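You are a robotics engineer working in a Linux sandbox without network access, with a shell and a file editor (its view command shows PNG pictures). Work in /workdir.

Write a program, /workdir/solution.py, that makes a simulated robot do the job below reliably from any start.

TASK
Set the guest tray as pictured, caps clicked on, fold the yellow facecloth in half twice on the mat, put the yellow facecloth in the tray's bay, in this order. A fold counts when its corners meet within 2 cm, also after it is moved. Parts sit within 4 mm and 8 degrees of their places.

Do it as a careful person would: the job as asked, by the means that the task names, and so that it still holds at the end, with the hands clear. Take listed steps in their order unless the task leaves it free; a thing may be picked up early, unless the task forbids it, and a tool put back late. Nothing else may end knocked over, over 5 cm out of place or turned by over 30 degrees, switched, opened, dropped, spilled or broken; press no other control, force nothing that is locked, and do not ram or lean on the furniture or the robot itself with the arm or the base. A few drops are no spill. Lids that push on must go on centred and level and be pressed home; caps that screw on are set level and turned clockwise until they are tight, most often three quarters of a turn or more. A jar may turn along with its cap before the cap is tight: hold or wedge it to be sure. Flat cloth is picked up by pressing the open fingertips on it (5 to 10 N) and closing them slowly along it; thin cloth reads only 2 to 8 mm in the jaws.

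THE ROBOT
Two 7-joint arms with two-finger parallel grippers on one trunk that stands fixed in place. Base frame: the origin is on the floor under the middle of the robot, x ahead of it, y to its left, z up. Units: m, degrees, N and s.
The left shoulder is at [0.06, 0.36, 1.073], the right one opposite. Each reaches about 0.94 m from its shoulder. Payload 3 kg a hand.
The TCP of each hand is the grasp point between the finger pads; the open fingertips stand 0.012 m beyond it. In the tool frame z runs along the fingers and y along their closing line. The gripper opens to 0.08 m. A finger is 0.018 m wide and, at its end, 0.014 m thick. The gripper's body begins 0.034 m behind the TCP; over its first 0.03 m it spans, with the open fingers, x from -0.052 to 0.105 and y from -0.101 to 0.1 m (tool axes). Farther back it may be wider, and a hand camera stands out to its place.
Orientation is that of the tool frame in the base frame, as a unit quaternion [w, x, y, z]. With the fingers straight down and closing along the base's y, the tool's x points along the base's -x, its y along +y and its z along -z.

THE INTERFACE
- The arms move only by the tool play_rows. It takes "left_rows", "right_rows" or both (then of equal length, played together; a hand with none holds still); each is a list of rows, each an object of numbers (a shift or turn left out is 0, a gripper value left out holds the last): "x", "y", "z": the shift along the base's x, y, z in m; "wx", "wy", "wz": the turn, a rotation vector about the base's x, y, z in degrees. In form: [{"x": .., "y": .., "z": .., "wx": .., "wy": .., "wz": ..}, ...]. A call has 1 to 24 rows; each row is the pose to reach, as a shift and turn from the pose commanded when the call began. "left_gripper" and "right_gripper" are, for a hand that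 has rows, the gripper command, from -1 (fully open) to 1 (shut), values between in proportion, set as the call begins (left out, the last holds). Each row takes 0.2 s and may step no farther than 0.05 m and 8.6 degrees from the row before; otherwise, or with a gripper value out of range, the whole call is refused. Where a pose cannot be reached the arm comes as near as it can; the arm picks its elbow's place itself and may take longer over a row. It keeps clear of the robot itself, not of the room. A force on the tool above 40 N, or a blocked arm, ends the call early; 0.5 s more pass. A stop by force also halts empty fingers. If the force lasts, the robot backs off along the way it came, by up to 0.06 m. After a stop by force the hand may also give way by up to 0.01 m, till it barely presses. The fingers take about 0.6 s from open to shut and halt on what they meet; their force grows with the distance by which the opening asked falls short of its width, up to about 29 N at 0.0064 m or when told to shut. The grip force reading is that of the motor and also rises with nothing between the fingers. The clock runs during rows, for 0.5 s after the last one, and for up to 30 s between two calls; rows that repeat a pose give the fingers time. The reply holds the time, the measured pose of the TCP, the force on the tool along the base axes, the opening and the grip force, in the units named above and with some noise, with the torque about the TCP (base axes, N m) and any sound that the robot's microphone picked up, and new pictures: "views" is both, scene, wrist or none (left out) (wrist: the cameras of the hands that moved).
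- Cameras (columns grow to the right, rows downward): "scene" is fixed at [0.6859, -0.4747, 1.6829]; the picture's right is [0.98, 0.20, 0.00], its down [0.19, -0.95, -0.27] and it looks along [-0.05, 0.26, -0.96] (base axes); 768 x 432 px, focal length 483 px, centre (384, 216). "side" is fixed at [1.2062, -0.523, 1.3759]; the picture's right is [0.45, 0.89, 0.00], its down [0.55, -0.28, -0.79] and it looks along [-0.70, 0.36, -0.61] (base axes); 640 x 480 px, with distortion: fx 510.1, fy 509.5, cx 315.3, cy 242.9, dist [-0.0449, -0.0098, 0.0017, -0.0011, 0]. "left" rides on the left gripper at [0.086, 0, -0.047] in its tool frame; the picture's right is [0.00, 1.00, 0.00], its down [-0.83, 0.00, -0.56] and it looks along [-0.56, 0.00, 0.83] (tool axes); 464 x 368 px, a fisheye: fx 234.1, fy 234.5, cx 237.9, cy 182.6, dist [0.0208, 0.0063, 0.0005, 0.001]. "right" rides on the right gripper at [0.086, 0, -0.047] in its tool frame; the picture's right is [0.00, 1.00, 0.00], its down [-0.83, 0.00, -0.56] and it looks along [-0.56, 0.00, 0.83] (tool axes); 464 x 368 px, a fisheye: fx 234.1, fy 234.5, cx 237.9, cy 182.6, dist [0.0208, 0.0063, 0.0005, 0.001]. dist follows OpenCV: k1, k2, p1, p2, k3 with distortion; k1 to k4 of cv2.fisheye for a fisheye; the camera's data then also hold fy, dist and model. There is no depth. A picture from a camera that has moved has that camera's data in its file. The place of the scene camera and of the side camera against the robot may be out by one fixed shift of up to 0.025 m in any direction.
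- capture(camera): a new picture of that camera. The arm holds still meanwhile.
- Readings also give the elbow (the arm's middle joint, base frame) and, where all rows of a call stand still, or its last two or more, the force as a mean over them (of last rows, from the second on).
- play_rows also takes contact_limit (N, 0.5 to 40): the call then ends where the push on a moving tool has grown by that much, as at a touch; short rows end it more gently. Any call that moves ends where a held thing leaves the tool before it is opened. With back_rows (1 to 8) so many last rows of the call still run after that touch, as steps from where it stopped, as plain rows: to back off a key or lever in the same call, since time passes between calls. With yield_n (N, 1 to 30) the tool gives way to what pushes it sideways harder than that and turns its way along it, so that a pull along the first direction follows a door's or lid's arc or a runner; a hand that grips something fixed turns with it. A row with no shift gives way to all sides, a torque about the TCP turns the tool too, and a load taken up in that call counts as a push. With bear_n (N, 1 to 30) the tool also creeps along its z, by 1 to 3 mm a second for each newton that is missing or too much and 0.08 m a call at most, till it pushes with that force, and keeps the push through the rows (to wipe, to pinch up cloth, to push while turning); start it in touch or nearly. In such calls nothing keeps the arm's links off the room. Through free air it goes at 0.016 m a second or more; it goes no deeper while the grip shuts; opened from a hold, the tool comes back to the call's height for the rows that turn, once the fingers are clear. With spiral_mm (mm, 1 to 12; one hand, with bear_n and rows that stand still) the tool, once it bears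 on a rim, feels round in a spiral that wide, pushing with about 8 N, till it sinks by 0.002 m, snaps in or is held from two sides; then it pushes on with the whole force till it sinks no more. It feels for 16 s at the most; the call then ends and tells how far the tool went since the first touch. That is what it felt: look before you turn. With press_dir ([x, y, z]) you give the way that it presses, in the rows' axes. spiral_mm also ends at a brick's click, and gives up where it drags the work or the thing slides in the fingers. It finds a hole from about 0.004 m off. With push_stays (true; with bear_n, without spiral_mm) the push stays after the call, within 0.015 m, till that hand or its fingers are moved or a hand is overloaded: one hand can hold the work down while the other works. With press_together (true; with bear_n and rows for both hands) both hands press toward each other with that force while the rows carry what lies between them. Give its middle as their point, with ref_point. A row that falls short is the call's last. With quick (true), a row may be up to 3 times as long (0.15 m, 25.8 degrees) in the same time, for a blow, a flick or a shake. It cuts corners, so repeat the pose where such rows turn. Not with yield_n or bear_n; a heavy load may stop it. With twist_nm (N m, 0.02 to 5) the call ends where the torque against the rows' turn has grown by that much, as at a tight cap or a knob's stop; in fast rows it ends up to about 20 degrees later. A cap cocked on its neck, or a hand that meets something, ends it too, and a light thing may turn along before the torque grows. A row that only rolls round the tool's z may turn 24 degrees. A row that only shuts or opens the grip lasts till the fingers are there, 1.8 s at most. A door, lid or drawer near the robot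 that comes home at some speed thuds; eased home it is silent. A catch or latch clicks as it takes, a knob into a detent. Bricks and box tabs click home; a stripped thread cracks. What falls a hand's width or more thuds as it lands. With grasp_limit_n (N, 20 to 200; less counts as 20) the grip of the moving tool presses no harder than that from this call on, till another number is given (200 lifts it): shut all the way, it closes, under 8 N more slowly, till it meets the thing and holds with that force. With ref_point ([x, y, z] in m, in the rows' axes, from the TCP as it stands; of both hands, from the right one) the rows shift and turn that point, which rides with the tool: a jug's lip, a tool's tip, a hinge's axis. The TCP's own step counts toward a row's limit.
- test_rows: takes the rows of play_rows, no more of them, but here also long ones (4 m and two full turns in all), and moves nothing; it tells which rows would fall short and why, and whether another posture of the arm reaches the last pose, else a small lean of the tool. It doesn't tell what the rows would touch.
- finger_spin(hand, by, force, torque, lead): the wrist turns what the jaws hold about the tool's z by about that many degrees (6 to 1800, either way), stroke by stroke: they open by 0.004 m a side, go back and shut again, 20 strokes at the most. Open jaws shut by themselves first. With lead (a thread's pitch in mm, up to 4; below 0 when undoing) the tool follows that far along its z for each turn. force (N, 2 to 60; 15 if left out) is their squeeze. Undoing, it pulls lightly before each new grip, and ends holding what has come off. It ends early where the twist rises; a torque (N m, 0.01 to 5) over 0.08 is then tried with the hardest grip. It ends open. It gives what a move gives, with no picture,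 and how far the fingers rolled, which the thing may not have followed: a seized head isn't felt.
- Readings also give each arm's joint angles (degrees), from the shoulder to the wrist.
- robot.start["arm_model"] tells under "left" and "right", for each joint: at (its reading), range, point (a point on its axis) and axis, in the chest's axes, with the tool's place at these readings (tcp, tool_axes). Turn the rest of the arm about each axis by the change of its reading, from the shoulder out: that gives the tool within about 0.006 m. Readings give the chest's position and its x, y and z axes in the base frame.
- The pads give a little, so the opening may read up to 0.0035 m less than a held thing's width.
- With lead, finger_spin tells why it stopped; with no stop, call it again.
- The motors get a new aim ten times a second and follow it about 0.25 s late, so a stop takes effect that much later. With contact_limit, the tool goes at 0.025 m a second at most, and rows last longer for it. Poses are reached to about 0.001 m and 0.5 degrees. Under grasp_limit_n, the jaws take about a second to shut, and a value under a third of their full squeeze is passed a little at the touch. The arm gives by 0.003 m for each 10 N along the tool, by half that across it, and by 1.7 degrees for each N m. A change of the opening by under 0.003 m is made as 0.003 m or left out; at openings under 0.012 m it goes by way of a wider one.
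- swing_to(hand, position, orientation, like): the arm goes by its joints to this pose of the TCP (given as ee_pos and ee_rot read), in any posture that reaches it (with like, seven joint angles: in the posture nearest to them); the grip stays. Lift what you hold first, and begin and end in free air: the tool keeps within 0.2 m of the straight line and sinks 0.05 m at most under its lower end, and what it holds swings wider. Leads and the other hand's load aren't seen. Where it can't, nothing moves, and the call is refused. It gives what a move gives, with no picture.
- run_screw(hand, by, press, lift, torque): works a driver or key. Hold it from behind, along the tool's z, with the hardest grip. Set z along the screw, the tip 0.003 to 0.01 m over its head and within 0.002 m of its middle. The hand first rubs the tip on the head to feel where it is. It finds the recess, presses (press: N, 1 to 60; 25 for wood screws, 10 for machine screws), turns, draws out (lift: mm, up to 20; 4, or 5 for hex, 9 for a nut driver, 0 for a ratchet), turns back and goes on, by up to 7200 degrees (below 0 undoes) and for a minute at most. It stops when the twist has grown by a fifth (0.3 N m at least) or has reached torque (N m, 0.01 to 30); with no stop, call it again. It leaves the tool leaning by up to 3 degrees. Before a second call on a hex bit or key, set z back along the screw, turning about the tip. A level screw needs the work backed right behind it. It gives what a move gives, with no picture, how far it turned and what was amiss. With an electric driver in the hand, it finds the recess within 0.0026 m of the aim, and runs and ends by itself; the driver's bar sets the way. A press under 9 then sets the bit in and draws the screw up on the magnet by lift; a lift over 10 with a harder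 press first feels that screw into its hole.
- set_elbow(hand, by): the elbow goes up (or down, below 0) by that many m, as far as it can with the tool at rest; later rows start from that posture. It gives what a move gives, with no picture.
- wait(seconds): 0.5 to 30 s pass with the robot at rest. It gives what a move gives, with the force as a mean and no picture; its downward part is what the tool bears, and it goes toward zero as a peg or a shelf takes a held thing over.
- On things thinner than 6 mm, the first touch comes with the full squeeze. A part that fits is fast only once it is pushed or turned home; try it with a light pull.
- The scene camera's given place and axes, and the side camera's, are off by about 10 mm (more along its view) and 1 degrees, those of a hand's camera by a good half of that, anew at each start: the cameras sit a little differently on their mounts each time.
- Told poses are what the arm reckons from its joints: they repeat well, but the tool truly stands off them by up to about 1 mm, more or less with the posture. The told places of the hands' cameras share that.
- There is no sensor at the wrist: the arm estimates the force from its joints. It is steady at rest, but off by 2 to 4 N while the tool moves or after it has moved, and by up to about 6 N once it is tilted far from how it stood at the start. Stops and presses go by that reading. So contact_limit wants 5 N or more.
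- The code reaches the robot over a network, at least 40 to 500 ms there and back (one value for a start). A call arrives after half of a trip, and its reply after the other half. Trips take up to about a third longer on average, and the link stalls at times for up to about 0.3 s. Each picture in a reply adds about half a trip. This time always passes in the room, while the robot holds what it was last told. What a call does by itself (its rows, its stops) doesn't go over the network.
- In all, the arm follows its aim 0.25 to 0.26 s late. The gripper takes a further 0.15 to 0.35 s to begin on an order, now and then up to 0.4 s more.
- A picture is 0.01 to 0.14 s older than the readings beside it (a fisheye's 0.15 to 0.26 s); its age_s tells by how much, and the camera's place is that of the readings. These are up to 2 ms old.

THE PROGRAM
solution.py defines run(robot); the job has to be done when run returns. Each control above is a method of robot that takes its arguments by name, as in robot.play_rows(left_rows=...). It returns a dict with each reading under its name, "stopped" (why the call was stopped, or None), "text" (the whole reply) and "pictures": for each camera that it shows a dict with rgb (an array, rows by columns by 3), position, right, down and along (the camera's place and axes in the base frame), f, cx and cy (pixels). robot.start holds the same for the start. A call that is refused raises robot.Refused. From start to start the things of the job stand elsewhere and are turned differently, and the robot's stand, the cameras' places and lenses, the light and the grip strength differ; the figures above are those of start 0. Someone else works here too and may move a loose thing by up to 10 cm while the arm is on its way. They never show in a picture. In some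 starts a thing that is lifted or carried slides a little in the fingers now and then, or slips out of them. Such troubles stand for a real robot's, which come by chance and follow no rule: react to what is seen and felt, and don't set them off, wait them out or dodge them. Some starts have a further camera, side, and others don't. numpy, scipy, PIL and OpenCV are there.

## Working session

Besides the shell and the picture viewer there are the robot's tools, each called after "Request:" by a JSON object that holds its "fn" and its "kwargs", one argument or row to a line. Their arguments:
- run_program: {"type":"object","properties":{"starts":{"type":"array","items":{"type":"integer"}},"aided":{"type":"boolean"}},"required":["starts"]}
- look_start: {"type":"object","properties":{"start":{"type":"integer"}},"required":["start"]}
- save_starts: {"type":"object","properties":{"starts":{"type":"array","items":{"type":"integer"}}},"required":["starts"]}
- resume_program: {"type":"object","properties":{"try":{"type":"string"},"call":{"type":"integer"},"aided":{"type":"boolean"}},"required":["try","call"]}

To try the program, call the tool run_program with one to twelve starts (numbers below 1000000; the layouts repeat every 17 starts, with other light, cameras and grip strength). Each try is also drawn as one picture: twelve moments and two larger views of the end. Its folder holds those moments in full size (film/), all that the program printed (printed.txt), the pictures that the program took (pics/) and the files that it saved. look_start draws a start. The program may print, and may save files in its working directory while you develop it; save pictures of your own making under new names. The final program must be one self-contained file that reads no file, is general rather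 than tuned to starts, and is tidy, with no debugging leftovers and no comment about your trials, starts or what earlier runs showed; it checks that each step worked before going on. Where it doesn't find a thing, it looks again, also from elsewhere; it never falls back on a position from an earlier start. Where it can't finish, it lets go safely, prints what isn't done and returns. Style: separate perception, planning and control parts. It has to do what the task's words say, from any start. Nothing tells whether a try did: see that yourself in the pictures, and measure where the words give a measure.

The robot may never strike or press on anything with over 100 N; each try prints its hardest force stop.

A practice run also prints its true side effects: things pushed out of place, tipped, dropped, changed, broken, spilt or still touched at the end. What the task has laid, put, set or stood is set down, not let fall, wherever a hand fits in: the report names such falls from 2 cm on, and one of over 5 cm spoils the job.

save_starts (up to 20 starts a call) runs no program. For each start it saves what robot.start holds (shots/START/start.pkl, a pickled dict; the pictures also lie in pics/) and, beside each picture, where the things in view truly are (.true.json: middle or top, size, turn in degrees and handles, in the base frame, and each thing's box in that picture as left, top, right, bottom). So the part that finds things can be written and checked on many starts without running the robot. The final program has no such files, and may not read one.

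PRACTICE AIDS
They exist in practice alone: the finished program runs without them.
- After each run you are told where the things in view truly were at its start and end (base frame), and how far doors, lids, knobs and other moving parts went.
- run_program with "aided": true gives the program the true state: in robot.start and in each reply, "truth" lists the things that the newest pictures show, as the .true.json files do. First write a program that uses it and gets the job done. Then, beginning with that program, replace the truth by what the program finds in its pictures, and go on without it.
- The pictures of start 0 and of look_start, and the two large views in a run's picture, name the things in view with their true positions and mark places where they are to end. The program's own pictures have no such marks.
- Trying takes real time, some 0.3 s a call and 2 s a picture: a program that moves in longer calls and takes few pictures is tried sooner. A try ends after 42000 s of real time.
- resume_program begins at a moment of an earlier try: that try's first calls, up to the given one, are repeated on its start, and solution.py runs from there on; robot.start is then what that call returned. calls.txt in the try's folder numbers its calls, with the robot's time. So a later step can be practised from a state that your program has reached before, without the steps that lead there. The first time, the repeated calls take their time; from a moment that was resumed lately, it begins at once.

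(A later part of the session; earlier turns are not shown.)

```bash
cd /workdir && python - <<'EOF'
s=open('a55.py').read()
s=s.replace('#MORE','''154:([[0.627,0.024,0.754],[0.63,0.017,0.771],[0.62,0.016,0.763],[0.626,0.02,0.759]],(0.683,-0.034,0),[[0.816,-0.074],[0.815,-0.075],[0.815,-0.076],[0.9,-0.074],[0.9,-0.074],[0.792,0.016],[0.833,0.016],[0.874,0.016],[0.915,0.016]]),
155:([[0.609,-0.029,0.762],[0.616,-0.027,0.757],[0.614,-0.028,0.751],[0.62,-0.033,0.778]],(0.682,-0.086,0),[[0.815,-0.127],[0.815,-0.127],[0.815,-0.128],[0.899,-0.128],[0.899,-0.129],[0.792,-0.037],[0.833,-0.037],[0.873,-0.037],[0.914,-0.038]]),
156:([[0.686,-0.169,0.761],[0.685,-0.176,0.756],[0.692,-0.174,0.751],[0.693,-0.18,0.775]],(0.702,-0.257,-45),[[0.77,-0.38],[0.771,-0.38],[0.769,-0.38],[0.83,-0.438],[0.829,-0.437],[0.815,-0.299],[0.845,-0.327],[0.874,-0.355],[0.903,-0.384]]),
157:([[0.617,0.016,0.761],[0.621,0.019,0.757],[0.624,0.029,0.751],[0.633,0.02,0.775]],(0.683,-0.036,0),[[0.816,-0.077],[0.817,-0.077],[0.815,-0.077],[0.899,-0.077],[0.9,-0.078],[0.792,0.014],[0.833,0.013],[0.873,0.013],[0.915,0.013]]),
158:([[0.622,-0.028,0.761],[0.628,-0.034,0.756],[0.631,-0.033,0.751],[0.635,-0.031,0.778]],(0.683,-0.085,0),[[0.817,-0.126],[0.818,-0.125],[0.817,-0.125],[0.899,-0.124],[0.899,-0.123],[0.792,-0.035],[0.833,-0.035],[0.873,-0.035],[0.914,-0.034]]),
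159:([[0.699,-0.178,0.751],[0.688,-0.184,0.756],[0.689,-0.176,0.76],[0.701,-0.185,0.769]],(0.705,-0.26,-44),[[0.773,-0.382],[0.773,-0.382],[0.773,-0.382],[0.832,-0.44],[0.833,-0.44],[0.819,-0.301],[0.847,-0.329],[0.877,-0.357],[0.906,-0.386]]),
160:([[0.622,0.024,0.763],[0.634,0.023,0.769],[0.622,0.026,0.753],[0.62,0.017,0.757]],(0.683,-0.035,0),[[0.816,-0.075],[0.815,-0.075],[0.814,-0.074],[0.899,-0.074],[0.9,-0.074],[0.792,0.016],[0.833,0.015],[0.874,0.015],[0.914,0.016]]),
161:([[0.629,0.069,0.751],[0.632,0.069,0.771],[0.618,0.064,0.762],[0.621,0.06,0.757]],(0.682,0.014,0),[[0.815,-0.026],[0.815,-0.026],[0.813,-0.025],[0.899,-0.025],[0.899,-0.025],[0.791,0.065],[0.832,0.065],[0.873,0.065],[0.914,0.065]]),
162:([[0.784,-0.108,0.751],[0.777,-0.108,0.756],[0.768,-0.106,0.762],[0.778,-0.115,0.768]],(0.777,-0.185,-44),[[0.845,-0.308],[0.845,-0.308],[0.844,-0.307],[0.904,-0.366],[0.904,-0.365],[0.89,-0.226],[0.92,-0.254],[0.948,-0.283],[0.977,-0.311]]),
163:([[0.708,-0.173,0.767],[0.701,-0.163,0.758],[0.706,-0.166,0.753],[0.713,-0.176,0.751]],(0.705,-0.259,-45),[[0.771,-0.381],[0.772,-0.382],[0.77,-0.38],[0.829,-0.44],[0.705,-0.258],[0.818,-0.3],[0.847,-0.33],[0.876,-0.358],[0.905,-0.386]]),
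#MORE''')
open('a55.py','w').write(s)
EOF
python a55.py; ls runs/067_start163/pics/*_right.png | sed 's/.*\///; s/_.*//' | sort -n | tr '\n' ' '; cat src/h_tray.py
```

```text
150 gap xy 14.9 3D 17.9 [[133,-40],[134,-40],[132,-39],[216,-39],[217,-39],[109,51],[149,50],[190,51],[231,51]]
151 gap xy 14.8 3D 17.1 [[133,-39],[133,-40],[133,-40],[216,-39],[216,-39],[109,51],[150,50],[191,50],[231,51]]
152 gap xy 16.2 3D 21.3 [[133,-40],[132,-40],[132,-40],[216,-40],[216,-40],[109,51],[150,51],[190,50],[232,51]]
153 gap xy 17.7 3D 22.0 [[134,-40],[134,-39],[134,-40],[217,-40],[217,-40],[109,51],[150,50],[191,51],[232,50]]
154 gap xy 10.6 3D 18.6 [[133,-40],[132,-41],[132,-42],[217,-40],[217,-40],[109,50],[150,50],[191,50],[232,50]]
155 gap xy 11.7 3D 28.1 [[133,-41],[133,-41],[133,-42],[217,-42],[217,-43],[110,49],[151,49],[191,49],[232,48]]
156 gap xy 13.0 3D 24.8 [[135,-39],[136,-38],[134,-40],[218,-37],[217,-37],[110,50],[151,52],[191,52],[232,52]]
157 gap xy 16.5 3D 27.2 [[133,-41],[134,-41],[132,-41],[216,-41],[217,-42],[109,50],[150,49],[190,49],[232,49]]
158 gap xy 13.3 3D 27.4 [[134,-41],[135,-40],[134,-40],[216,-39],[216,-38],[109,50],[150,50],[190,50],[231,51]]
159 gap xy 15.0 3D 19.4 [[134,-41],[134,-41],[134,-41],[216,-41],[217,-41],[110,50],[150,49],[191,50],[232,49]]
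160 gap xy 15.2 3D 20.2 [[133,-40],[132,-40],[131,-39],[216,-39],[217,-39],[109,51],[150,50],[191,50],[231,51]]
161 gap xy 14.9 3D 20.2 [[133,-40],[133,-40],[131,-39],[217,-39],[217,-39],[109,51],[150,51],[191,51],[232,51]]
162 gap xy 16.1 3D 19.5 [[134,-41],[134,-41],[133,-41],[217,-42],[216,-41],[110,49],[151,50],[191,48],[231,48]]
163 gap xy 17.7 3D 19.0 [[133,-40],[134,-40],[132,-40],[216,-40],[-1,1],[109,51],[151,50],[191,51],[231,52]]
000 007 010 012 015 017 020 022 024 027 029 032 034 051 066 070 072 075 077 081 084 086 088 094 102 104 110 116 118 126 131 134 139 145 147 157 159 161 163 167 183 187 189 192 195 210 212 214 216 220 223 225 227 229 231 241 243 245 248 251 253 255 257 259 262 264 266 268 278 280 282 284 287 297 302 304 306 309 319 330 339 341 343 345 348 357 366 368 370 372 374 383 385 387 389 392 402 404 406 408 410 420 430 432 434 436 441 451 464 466 468 470 472 478 484 486 491 496 498 500 502 504 506 508 510 512 515 522 529 531 538 544 546 552 557 559 566 571 574 580 585 587 594 599 601 603 605 607 609 611 613 615 618 620 622 624 627 629 631 633 636 638 640 643 645 647 650 652 654 656 658 661 663 665 668 670 672 674 676 678 680 682 684 695 697 699 701 704 709 715 717 722 729 731 733 735 737 739 741 743 745 748 750 752 754 756 758 760 762 765 767 770 773 775 777 780 782 784 786 788 790 792 794 797 799 801 804 807 809 811 813 815 817 819 822 824 826 828 830 832 834 836 839 841 843 846 849 851 854 856 858 860 862 864 866 868 871 873 875 888 890 916 940 964 987 1006 1008 1010 1020 1022 1024 1042 1044 1060 1062 1065 

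# ======================================================================================
# The job: setting the tray
# ======================================================================================

TRAY_ON_MAT, TRAY_PLAY = Frame.level(-0.068, 0.078, MAT_TOP, 0), 0.01
ENTRY = {BOTTLE: 0.018, CAP: 0.012, POT: 0.0105, LID: 0.007, DISH: 0.0055, REST: 0.015, SOAP: 0.004}
INSIDE = {BOTTLE: 0.014, CAP: 0.008, POT: 0.007, LID: 0.004, DISH: 0.003, REST: 0.0115, SOAP: 0.012}
HOME_PRESS, PAD_GIVE = 28, 0.0045


class TraySetter:
    """Slides the tray onto the mat, where all its places are in reach, fills it and slides it back."""

    def __init__(self, worker):
        self.worker, self.rig, self.scene, self.planner = worker, worker.rig, worker.scene, worker.planner

    def set_tray(self):
        """Returns the parts that are not in their places at the end."""
        self.worker.find_all()
        home = self.scene.tray
        for attempt in range(2):
            self.fetch_tray()
            if attempt == 0:
                self.worker.true_up_camera()
            self.fill_tray()
            self.slide_tray(home, 0.006)
            if self.missing() or self.is_undisturbed():
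                break
        return self.missing()

    def missing(self):
        return [part for part in KIT if part not in self.scene.placed]

    def is_undisturbed(self):
        """Look at the placed parts once more."""
        view = self.worker.find_tray()
        for part in KIT:
            if part.shape in (DISH, SOAP):
                self.scene.see_placed(view, part, 0.001)
        return not self.missing()

    def fetch_tray(self):
        self.worker.find_cloth()
        self.clear_away(lambda xy, radius: xy[0] - radius < PARKING_END)
        self.park_cloth()
        self.clear_away(lambda xy, radius: xy[1] + radius > LANE_EDGE + 0.01)
        self.slide_tray(TRAY_ON_MAT, TRAY_PLAY)

    def clear_away(self, reaches_in):
        """Put aside the parts on the table that reach into an area, as told by their middle and radius."""
        for _ in range(4):
            moves = [move for part, frame in self.scene.loose.items()
                     if reaches_in(frame.xy, part.shape.radius) and not self.scene.over_tray(frame.xy) for move in self.planner.out_of_lane(part)]
            if not moves:
                break
            self.make(moves[0])

    def fill_tray(self):
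        """Keep working at the first part on the sheet for which something can be done."""
        for looks in (1, 2):
            moves_left, looks_left = dict.fromkeys(KIT, 14), dict.fromkeys(KIT, looks)
            while any(self.work_at(part, moves_left, looks_left) for part in self.due()):
                pass

    def due(self):
        """The missing parts that have none missing beneath them."""
        missing = self.missing()
        return [part for k, part in enumerate(missing) if all(other.place[:2] != part.place[:2] for other in missing[:k])]

    def work_at(self, part, moves_left, looks_left):
        """Make the moves that bring a part to its place, or look for it anew if there are none. Tells whether anything was done."""
        before = moves_left[part] + looks_left[part]
        while moves_left[part] > 0 and (moves := self.moves_for(part)):
            moves_left[part] -= 4 if moves[0].grasp.lays else 1
            self.make(moves[0])
        if looks_left[part] and moves_left[part] + looks_left[part] == before:
            NOTE("M no move", part.name)
            looks_left[part] -= 1
            self.worker.find(part)
        return moves_left[part] + looks_left[part] < before

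    def moves_for(self, part):
        """The moves toward a part's place; a tray that has been shifted is first slid back to where its places are in reach."""
        self.slide_tray(TRAY_ON_MAT, TRAY_PLAY)
        return self.planner.toward_place(part) if part in self.scene.loose else []

    def park_cloth(self):
        """Move the heap of cloth to the front of the mat, and turn over what still reaches into the tray's way."""
        for attempt in range(8):
            cloth = self.scene.cloth[:, :2]
            in_lane = cloth[cloth[:, 1] > LANE_EDGE]
            NOTE("cloth", len(cloth), len(in_lane), cloth.min(0), cloth.max(0))
            if len(in_lane) < 3:
                return
            if attempt == 0 or len(in_lane) > len(cloth) / 4:
                self.shift_cloth(*self.planner.parking(cloth), 0.06)
            else:
                tip = cloth[np.linalg.norm(cloth - in_lane[np.argmax(in_lane[:, 1])], axis=1) < 0.04].mean(0)
                goal = np.array([np.clip(cloth[:, 0].mean(), -0.08, 0.02), TABLE_FRONT + 0.07])
                self.shift_cloth(*(Frame.level(*xy, 0, heading(goal - tip) + 90) for xy in (tip, goal)), 0.11)
            self.worker.find_cloth()
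        raise Trouble("the cloth could not be cleared out of the tray's way")

    def shift_cloth(self, start, goal, arch):
        self.worker.go(pose(start.xy, 0.09, start.yaw), FULL_OPENING)
        self.worker.lower(pose(start.xy, 0.018, start.yaw), 14)
        self.rig.grip([HAND], 0.006)
        if not self.rig.holds_something(HAND):
            self.rig.grip([HAND])
        lifted, end = at_height(self.worker.pose, 0.06), pose(goal.xy, 0.06, self.worker.pose[3] + wrap(goal.yaw - start.yaw))
        self.rig.move(HAND, lifted, at_height((lifted + end) / 2, arch), end, step=0.025)
        self.worker.lower(at_height(end, 0.024))
        self.rig.grip([HAND], 0.07)
        self.worker.rise(0.08)

    def slide_tray(self, goal, tolerance):
        """Draw the tray by its near wall, lifted over the mat's edge, while its far end slides."""
        for _ in range(5):
            error = goal.inverse() @ self.scene.tray
            if length(error.xy) < tolerance and abs(error.yaw) < 300 * tolerance:
                return
            NOTE("tray error", error.xy, error.yaw)
            start, end = (pose(frame([TRAY_ENDS[0], 0, 0]), frame.origin[2] + 0.0222, frame.yaw + 90) for frame in (self.scene.tray, goal))
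            self.worker.go(raised(start, 0.05), 0.03)
            if self.worker.lower(start, 10) < 0.003:
                self.rig.grip([HAND])
                if self.rig.width(HAND) > 0.002:
                    lift = [0, 0, 0.014, 0, 0, 2.4]
                    self.rig.move(HAND, start + lift, step=0.008) or self.rig.move(HAND, end + lift, step=0.02, contact_limit=20)
                    self.rig.move(HAND, pose(self.worker.pose, end[2], self.worker.pose[3]), step=0.006, contact_limit=14)
                    self.scene.expect_tray(self.worker.pose[:2] - TRAY_ENDS[0] * direction(goal.yaw), goal.yaw)
                self.rig.grip([HAND], 0.03)
            self.worker.rise(0.06)
            self.worker.find_tray()
        raise Trouble("the tray could not be slid")

    def make(self, move):
        """Carry out a move as far as it goes; the scene tells how it has ended."""
        NOTE("move", move.part.name, move.final, move.grasp.pose, move.grasp.opening, move.goal.xy)
        if self.take(move):
            self.insert(move) if move.final else self.set_aside(move)

    def take(self, move):
        """Have a close look at a part and grip it. Tells whether it is held."""
        part, grasp = move.part, move.grasp
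        expected = self.scene.loosen(part)
        self.worker.go(raised(grasp.on(expected), HOVER), grasp.opening)
        view = self.worker.look()
        self.scene.see_changes(view)
        if not self.scene.see_part(view, part):
            self.worker.find(part, expected.xy)
            return False
        CHECK("seen", part, self.scene.loose[part])
        change = expected.inverse() @ self.scene.loose[part]
        if length(change.origin) > 0.008 or max(abs(change.yaw), change.tilt) > 6:
            return False
        target = grasp.on(self.scene.loose[part])
        if self.worker.lower(target, 10) < (0.003 if move.final else 0.005):
            self.rig.grip([HAND])
            if self.holds(grasp, 0.0025 if grasp.fitting else PAD_GIVE):
                off = self.rig.frame(HAND).local(target[:3]) * [1, 0, 1]
                self.worker.load = part, Frame(off, np.eye(3)) @ grasp.held()
                self.scene.forget(part)
                return True
            self.rig.grip([HAND], grasp.opening)
        self.planner.misses[grasp].append(expected.xy)
        self.worker.rise(HOVER)
        self.worker.find(part, expected.xy)
        return False

    def holds(self, grasp, give=PAD_GIVE):
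        return max(grasp.width - give, 0.0008) < self.rig.width(HAND) < grasp.width + 0.003

    def hand_for(self, frame):
        """The pose of the hand that puts its load at that frame."""
        return (frame @ self.worker.load[1].inverse()).hand_pose(self.worker.pose[3])

    def carry(self, move, frame, height):
        """Bring the held part so high over a frame. Tells whether it is still held; one that is sliding out is set down there."""
        self.worker.go(raised(self.hand_for(frame), height))
        if self.holds(move.grasp):
            return True
        NOTE("dropped", move.part.name)
        if self.rig.holds_something(HAND):
            self.worker.lower(self.hand_for(frame), 7)
        self.let_go(move)
        self.worker.find(move.part, self.worker.pose[:2])
        return False

    def let_go(self, move):
        """Open a little and rise; a finger that opens wide tends to draw the soap along."""
        self.rig.grip([HAND], move.grasp.width + (0.003 if move.part.shape is SOAP else 0.007))
        self.worker.load = None
        self.worker.rise(0.045)

    def set_aside(self, move):
        if self.carry(move, move.goal, 0.022):
            self.worker.lower(raised(self.hand_for(move.goal), -0.002), 7)
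            self.scene.loose[move.part] = move.goal
            self.let_go(move)
            if move.grasp.end_pitch is not None:
                self.worker.find(move.part, move.goal.xy)

    def insert(self, move):
        """Put a held part into its place and see that it sits there; if it will not go in, put it down to be gripped anew."""
        part, snaps = move.part, self.rig.snaps
        turn = self.scene.place_of(part).inverse() @ move.goal
        for attempt in range(3):
            place = self.scene.place_of(part) @ turn
            if not self.carry(move, place, ENTRY[part.shape] + 0.022):
                return
            CHECK("held", part, self.rig.frame(HAND) @ self.worker.load[1])
            if (attempt or self.scene.tray_stays(self.worker.look())) and self.seat(move, place):
                self.let_go(move)
                return self.click_on(part, snaps) if part.shape is CAP else self.inspect(part)
            if self.holds(move.grasp) and attempt < 2:
                self.worker.find_tray()
        in_bay = Move(part, move.grasp, self.scene.tray @ Frame.level(0, 0, TRAY_FLOOR, turn.yaw), False)
        self.set_aside(self.planner.resting(part, move.grasp, place) or in_bay)

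    def seat(self, move, place):
        """Lower a held part into its holder, feeling for the way in if it meets the rim. Tells whether it went in."""
        shape, target = move.part.shape, self.hand_for(place)
        gap = self.worker.lower(raised(target, -0.002), 7) - 0.002
        NOTE("gap", gap)
        if gap > INSIDE[shape] and self.holds(move.grasp):
            self.rig.stay([HAND], 3, bear_n=9, spiral_mm=4)
            gap = self.worker.pose[2] - target[2]
            NOTE("gap after spiral", gap)
        if gap <= INSIDE[shape] and shape in (CAP, LID):
            self.rig.stay([HAND], 8, bear_n=HOME_PRESS)
            gap = self.worker.pose[2] - target[2]
            NOTE("gap after press", gap)
        return -0.012 < gap <= INSIDE[shape]

    def click_on(self, cap, snaps):
        """A cap is in place once a further click has been heard; if none has, press it with the shut fingertips."""
        place = self.scene.place_of(cap)
        if self.rig.snaps == snaps:
            top = place([0, 0, CAP.height + FINGERTIP])
            self.rig.grip([HAND])
            self.worker.lower(pose(top, top[2], self.worker.pose[3]), 7)
            self.rig.stay([HAND], 10, bear_n=30)
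            NOTE("gap after push", self.worker.pose[2] - top[2])
            self.worker.rise(0.03)
        if self.rig.snaps > snaps:
            self.scene.placed[cap] = self.scene.tray.inverse() @ place
        self.worker.find_tray()

    def inspect(self, part):
        """Look whether a part sits in its place: from above, and if it does not show there, from two sides."""
        NOTE("inspect", part.name)
        self.scene.see_placed(self.worker.find_tray(), part)
        for turn in (WORKING_TURN, WORKING_TURN + 60):
            if part not in self.scene.frames():
                top = self.scene.place_of(part)([0, 0, part.shape.height + HOVER])
                self.worker.go(pose(top, top[2], self.worker.arm.outward(top) + turn), FULL_OPENING)
                self.scene.see_placed(self.worker.look(), part)
        CHECK("placed", part, self.scene.frames().get(part, self.scene.place_of(part)))
```

View /workdir/runs/067_start163/film.png

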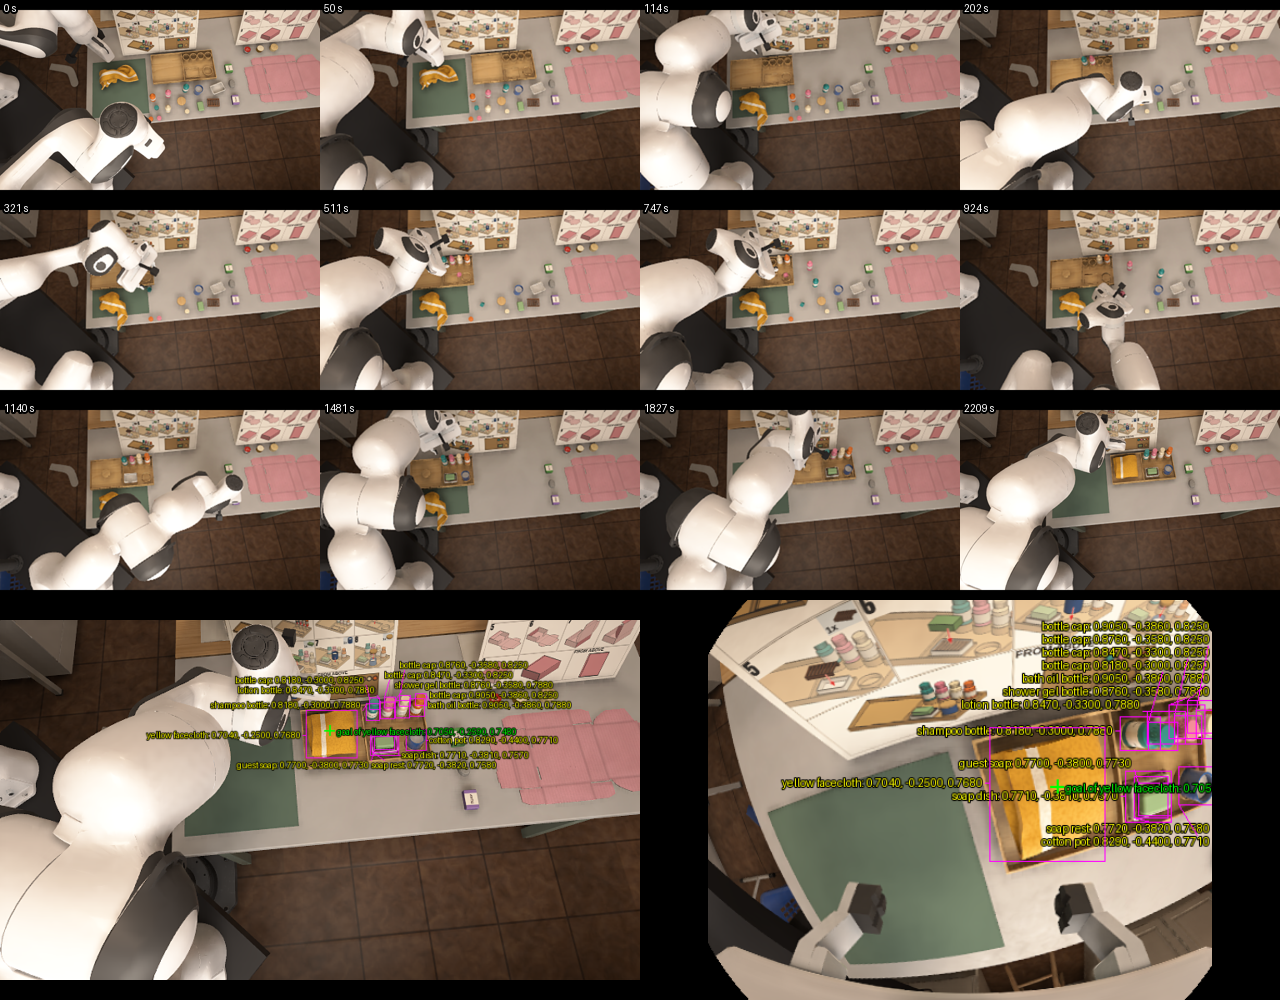

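```bash
cd /workdir && ./py pp.py 67_163 147 167 187 192 210 220 231 241 268 287 297 319 && cp v/a.png v/b1.png && ./py pp.py 67_163 330 339 348 357 366 383 402 420 436 451 464 472 && cp v/a.png v/b2.png && cat src/g_worker.py
```

```text
# ======================================================================================
# Control: getting about the bench
# ======================================================================================

HAND = "right"
LEFT_REST = np.array([0.32, 0.4, 1.13])
SURVEYS = ((170, -0.1), (10, -0.06), (110, 0.02))


def find_mat(rig):
    """Set the rig's bench frame roughly, from the cameras that overlook the table."""
    cameras = ["scene"]
    for retreat in (0.0, 0.1, 0.1):
        if retreat:
            rig.move_both({side: [rig.pose(side) + [-retreat / 2, outward * retreat, retreat, 0, 0, 0]]
                           for side, outward in (("left", 1), ("right", -1))})
            cameras = list(rig.robot.start["pictures"])
        if bench := find_bench([rig.look(camera) for camera in cameras]):
            rig.bench = bench
            return
    raise Trouble("the mat and the tray were not found")


def left_rest(rig):
    rest = rig.bench.local(LEFT_REST)
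    return pose(rest, rest[2], heading(rest - rig.shoulder("left")))


def rest_left_arm(rig):
    """Take the left hand up and back; where the other arm hems it in, it first edges away."""
    rest = left_rest(rig)
    for _ in range(3):
        now = rig.pose("left")
        if not rig.move("left", at_height(now, max(now[2], OVER_BOARD)), rest):
            break
        rig.move("left", line(rig.pose("left"), rest, 8)[0])
    if rig.is_twisted("left"):
        rig.untwist("left")
        rig.move("left", rest)
    rig.straighten("left")


def calibrate_hand_camera(rig):
    """Look at the mat from all sides, to learn its exact place and how the camera sits on the hand."""
    rig.move(HAND, at_height(rig.pose(HAND), max(rig.pose(HAND)[2], 0.24)))
    views = []
    for _ in range(3):
        arm, corner = Arm(rig.shoulder(HAND)), MAT_HALF * [1, -1]
        for hand_pose in [arm.looking_at((0, 0), 0.27, -60, -30),
                          *(pose(corner, 0.125, arm.outward(corner) + turn) for turn in (-40, 50, 140)),
                          arm.looking_at((0.06, 0), 0.25, 170, -25), arm.looking_at((0, 0), 0.28, 50, -25)]:
            height = max(hand_pose[2], rig.pose(HAND)[2])
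            rig.move(HAND, at_height(rig.pose(HAND), height), at_height(hand_pose, height), hand_pose, opening=FULL_OPENING, hold=1)
            views.append(rig.look(HAND))
        rig.greys[HAND] = np.median([view.grey for view in views], axis=0)
        for view in views:
            view.grey = rig.greys[HAND]
        rig.bench, rig.mounts[HAND], share = calibrate(views, rig.bench, (45, 30, 20, 12, 6, 3, 2, 2), rig.mounts.get(HAND))
        NOTE("calibrated", share)
        if share > 0.45:
            return
    raise Trouble("the mat's edge was not seen clearly enough to measure by")


class Worker:
    """The right arm at the bench: it travels over what stands there, and looks.

    Its load is the part that it holds, with that part's frame in the tool.
    """

    def __init__(self, rig):
        self.rig, self.scene = rig, Scene()
        self.arm = Arm(rig.shoulder(HAND))
        self.planner = Planner(self.scene, self.arm)
        self.load = None
        self.look_turns = defaultdict(lambda: cycle((0, -30, 20)))

    @property
    def pose(self):
        return self.rig.pose(HAND)

    def go(self, goal, opening=None):
        """Travel to a pose in free air, by way of a higher one if the way is blocked. Returns why it stopped, or None."""
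        wound = self.arm.wound(goal)
        goal = goal if wound is None else wound
        stopped = None
        for _ in range(2):
            if self.load is None and (stopped or self.rig.is_twisted(HAND)):
                self.rig.untwist(HAND)
            elif stopped:
                self.rise(0.05)
            route = self.planner.route(self.pose, goal, max(opening or 0, self.rig.width(HAND)), self.load)
            stopped = self.rig.move(HAND, *route, opening=None if self.load else opening, step=0.028 if self.load else 0.04, hold=1)
            if not stopped or "left the tool" in stopped:
                break
        return stopped

    def rise(self, by):
        return self.rig.move(HAND, self.arm.within_reach(raised(self.pose, by)), step=0.025, hold=1)

    def lower(self, target, limit=8):
        """Go straight down to a pose, or until something is touched. Returns the height left."""
        target = np.array([*target[:3], wrap(target[3], self.pose[3]), *target[4:]])
        if length((target - self.pose)[:2]) > 0.002 or np.abs(target - self.pose)[3:].max() > 1.5:
            self.rig.move(HAND, at_height(target, self.pose[2]), step=0.02)
        self.rig.move(HAND, target, step=0.02, contact_limit=limit)
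        return self.pose[2] - target[2]

    def look(self):
        return self.rig.look(HAND)

    def look_down(self, xy, height, turn=170, pitch=-34):
        """A picture of a spot, with the hand turned by that much from the way the arm reaches."""
        hand_pose = self.arm.looking_at(xy, height, turn, pitch)
        if self.scene.tray is None:
            self.rig.move(HAND, hand_pose, hold=1)
        else:
            self.go(hand_pose, FULL_OPENING)
        return self.look()

    def look_overhead(self, xy, height, yaw):
        self.go(self.arm.within_reach(overhead(xy, height, yaw)), FULL_OPENING)
        return self.look()

    def survey(self, turn, y):
        """Look over the whole bench for the tray and the upright parts. Returns the pictures."""
        views = [self.look_down((x, y), 0.27, turn, -34 if turn > 90 else -15) for x in (0.08, 0.2, 0.33, 0.46)]
        expected = self.scene.tray.xy if self.scene.tray else TRAY_BESIDE_MAT
        if any(self.scene.see_tray(view) for view in sorted(views, key=lambda view: abs(view.frame.xy[0] - expected[0] - 0.085))):
            self.scene.survey(views)
            views.append(self.find_tray())
        return views

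    def find_all(self):
        """Survey the bench until the tray and all the parts are seen, from other sides if need be."""
        for turn, y in SURVEYS:
            self.survey(turn, y)
            if len(self.scene.loose) == len(KIT):
                break
        if self.scene.tray is None:
            raise Trouble("the tray was not found")

    def find(self, part, near=None):
        """Look for a part that may lie anyhow: first round a spot, then all over the bench. Tells whether it was found."""
        self.scene.forget(part)
        if near is not None:
            self.scene.see_changes(view := self.look_down(near, 0.3))
            if self.pick_out(part, [view]):
                return True
        return any(self.pick_out(part, self.survey(turn, y)) for turn, y in SURVEYS)

    def pick_out(self, part, views):
        """Look from three sides at the spots where these pictures hint at a part, each time from other ones. Tells whether it was found."""
        NOTE("seek", part.name)
        shift = next(self.look_turns[part])
        for xy in self.scene.suspects(views, part)[:2]:
            close = [self.look_down(xy, 0.2, turn + shift, pitch) for turn, pitch in ((175, -8), (55, -4), (-65, -4))]
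            if self.scene.see_tumbled(close, part, xy):
                CHECK("tumbled", part, self.scene.loose[part])
                return True
        return False

    def look_at_tray(self, turn, height=0.24):
        """A picture from straight above the tray's holders if the tray is found in it, else None."""
        spot = self.scene.tray(TRAY_HOLDERS)[:2]
        view = self.look_overhead(spot, height, self.arm.outward(spot) + turn)
        return view if self.scene.see_tray(view) else None

    def find_tray(self):
        """Locate the tray from straight above, following it if it has been moved. Returns the picture."""
        for height in (0.24, 0.24, 0.36, 0.24):
            spot = self.scene.tray(TRAY_HOLDERS)[:2]
            is_far = self.arm.stretch(overhead(spot, height, self.arm.outward(spot) + WORKING_TURN)) > FULL_STRETCH
            view = self.look_at_tray(170 if is_far else WORKING_TURN, height)
            CHECK("tray", None, self.scene.tray)
            if view and length(self.scene.tray(TRAY_HOLDERS)[:2] - spot) < 0.03:
                return view
        raise Trouble("the tray was not found")

    def true_up_camera(self):
        """Look at a cap and at the tray from three sides each, to take the last error out of the camera's mount."""
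        caps = [part for part, frame in self.scene.loose.items() if part.shape is CAP and not self.scene.over_tray(frame.xy)]
        on_cap, on_tray = [], []
        for cap in sorted(caps, key=lambda part: (part.colour == "cream", self.scene.loose[part].xy[0]))[:1]:
            for turn in (WORKING_TURN - 110, WORKING_TURN, WORKING_TURN + 110):
                xy = self.scene.loose[cap].xy
                self.go(pose(xy, HOVER + 0.025, self.arm.outward(xy) + turn), FULL_OPENING)
                if self.scene.see_part(view := self.look(), cap):
                    on_cap.append((view.frame, self.scene.loose[cap]([0, 0, CAP.height / 2])))
        for turn in (WORKING_TURN + 110, WORKING_TURN - 90, WORKING_TURN):
            if view := self.look_at_tray(turn):
                on_tray.append((view.frame, self.scene.tray(TRAY_HOLDERS)))
        NOTE("sightings", *[1000 * (np.array([p for _, p in s]) - s[0][1])[1:, :2].ravel().round(4) for s in (on_cap, on_tray) if s])
        self.rig.mounts[HAND] = true_up(self.rig.mounts[HAND], [on_cap, on_tray])
        self.find_tray()

    def find_cloth(self):
        for xy, height, turn in (((0, -0.03), 0.34, 60), ((0.08, -0.03), 0.4, 0), ((0.25, -0.05), 0.36, 150)):
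            if self.scene.see_cloth(self.look_down(xy, height, turn, -28)):
                return
        raise Trouble("the cloth was not found")
```

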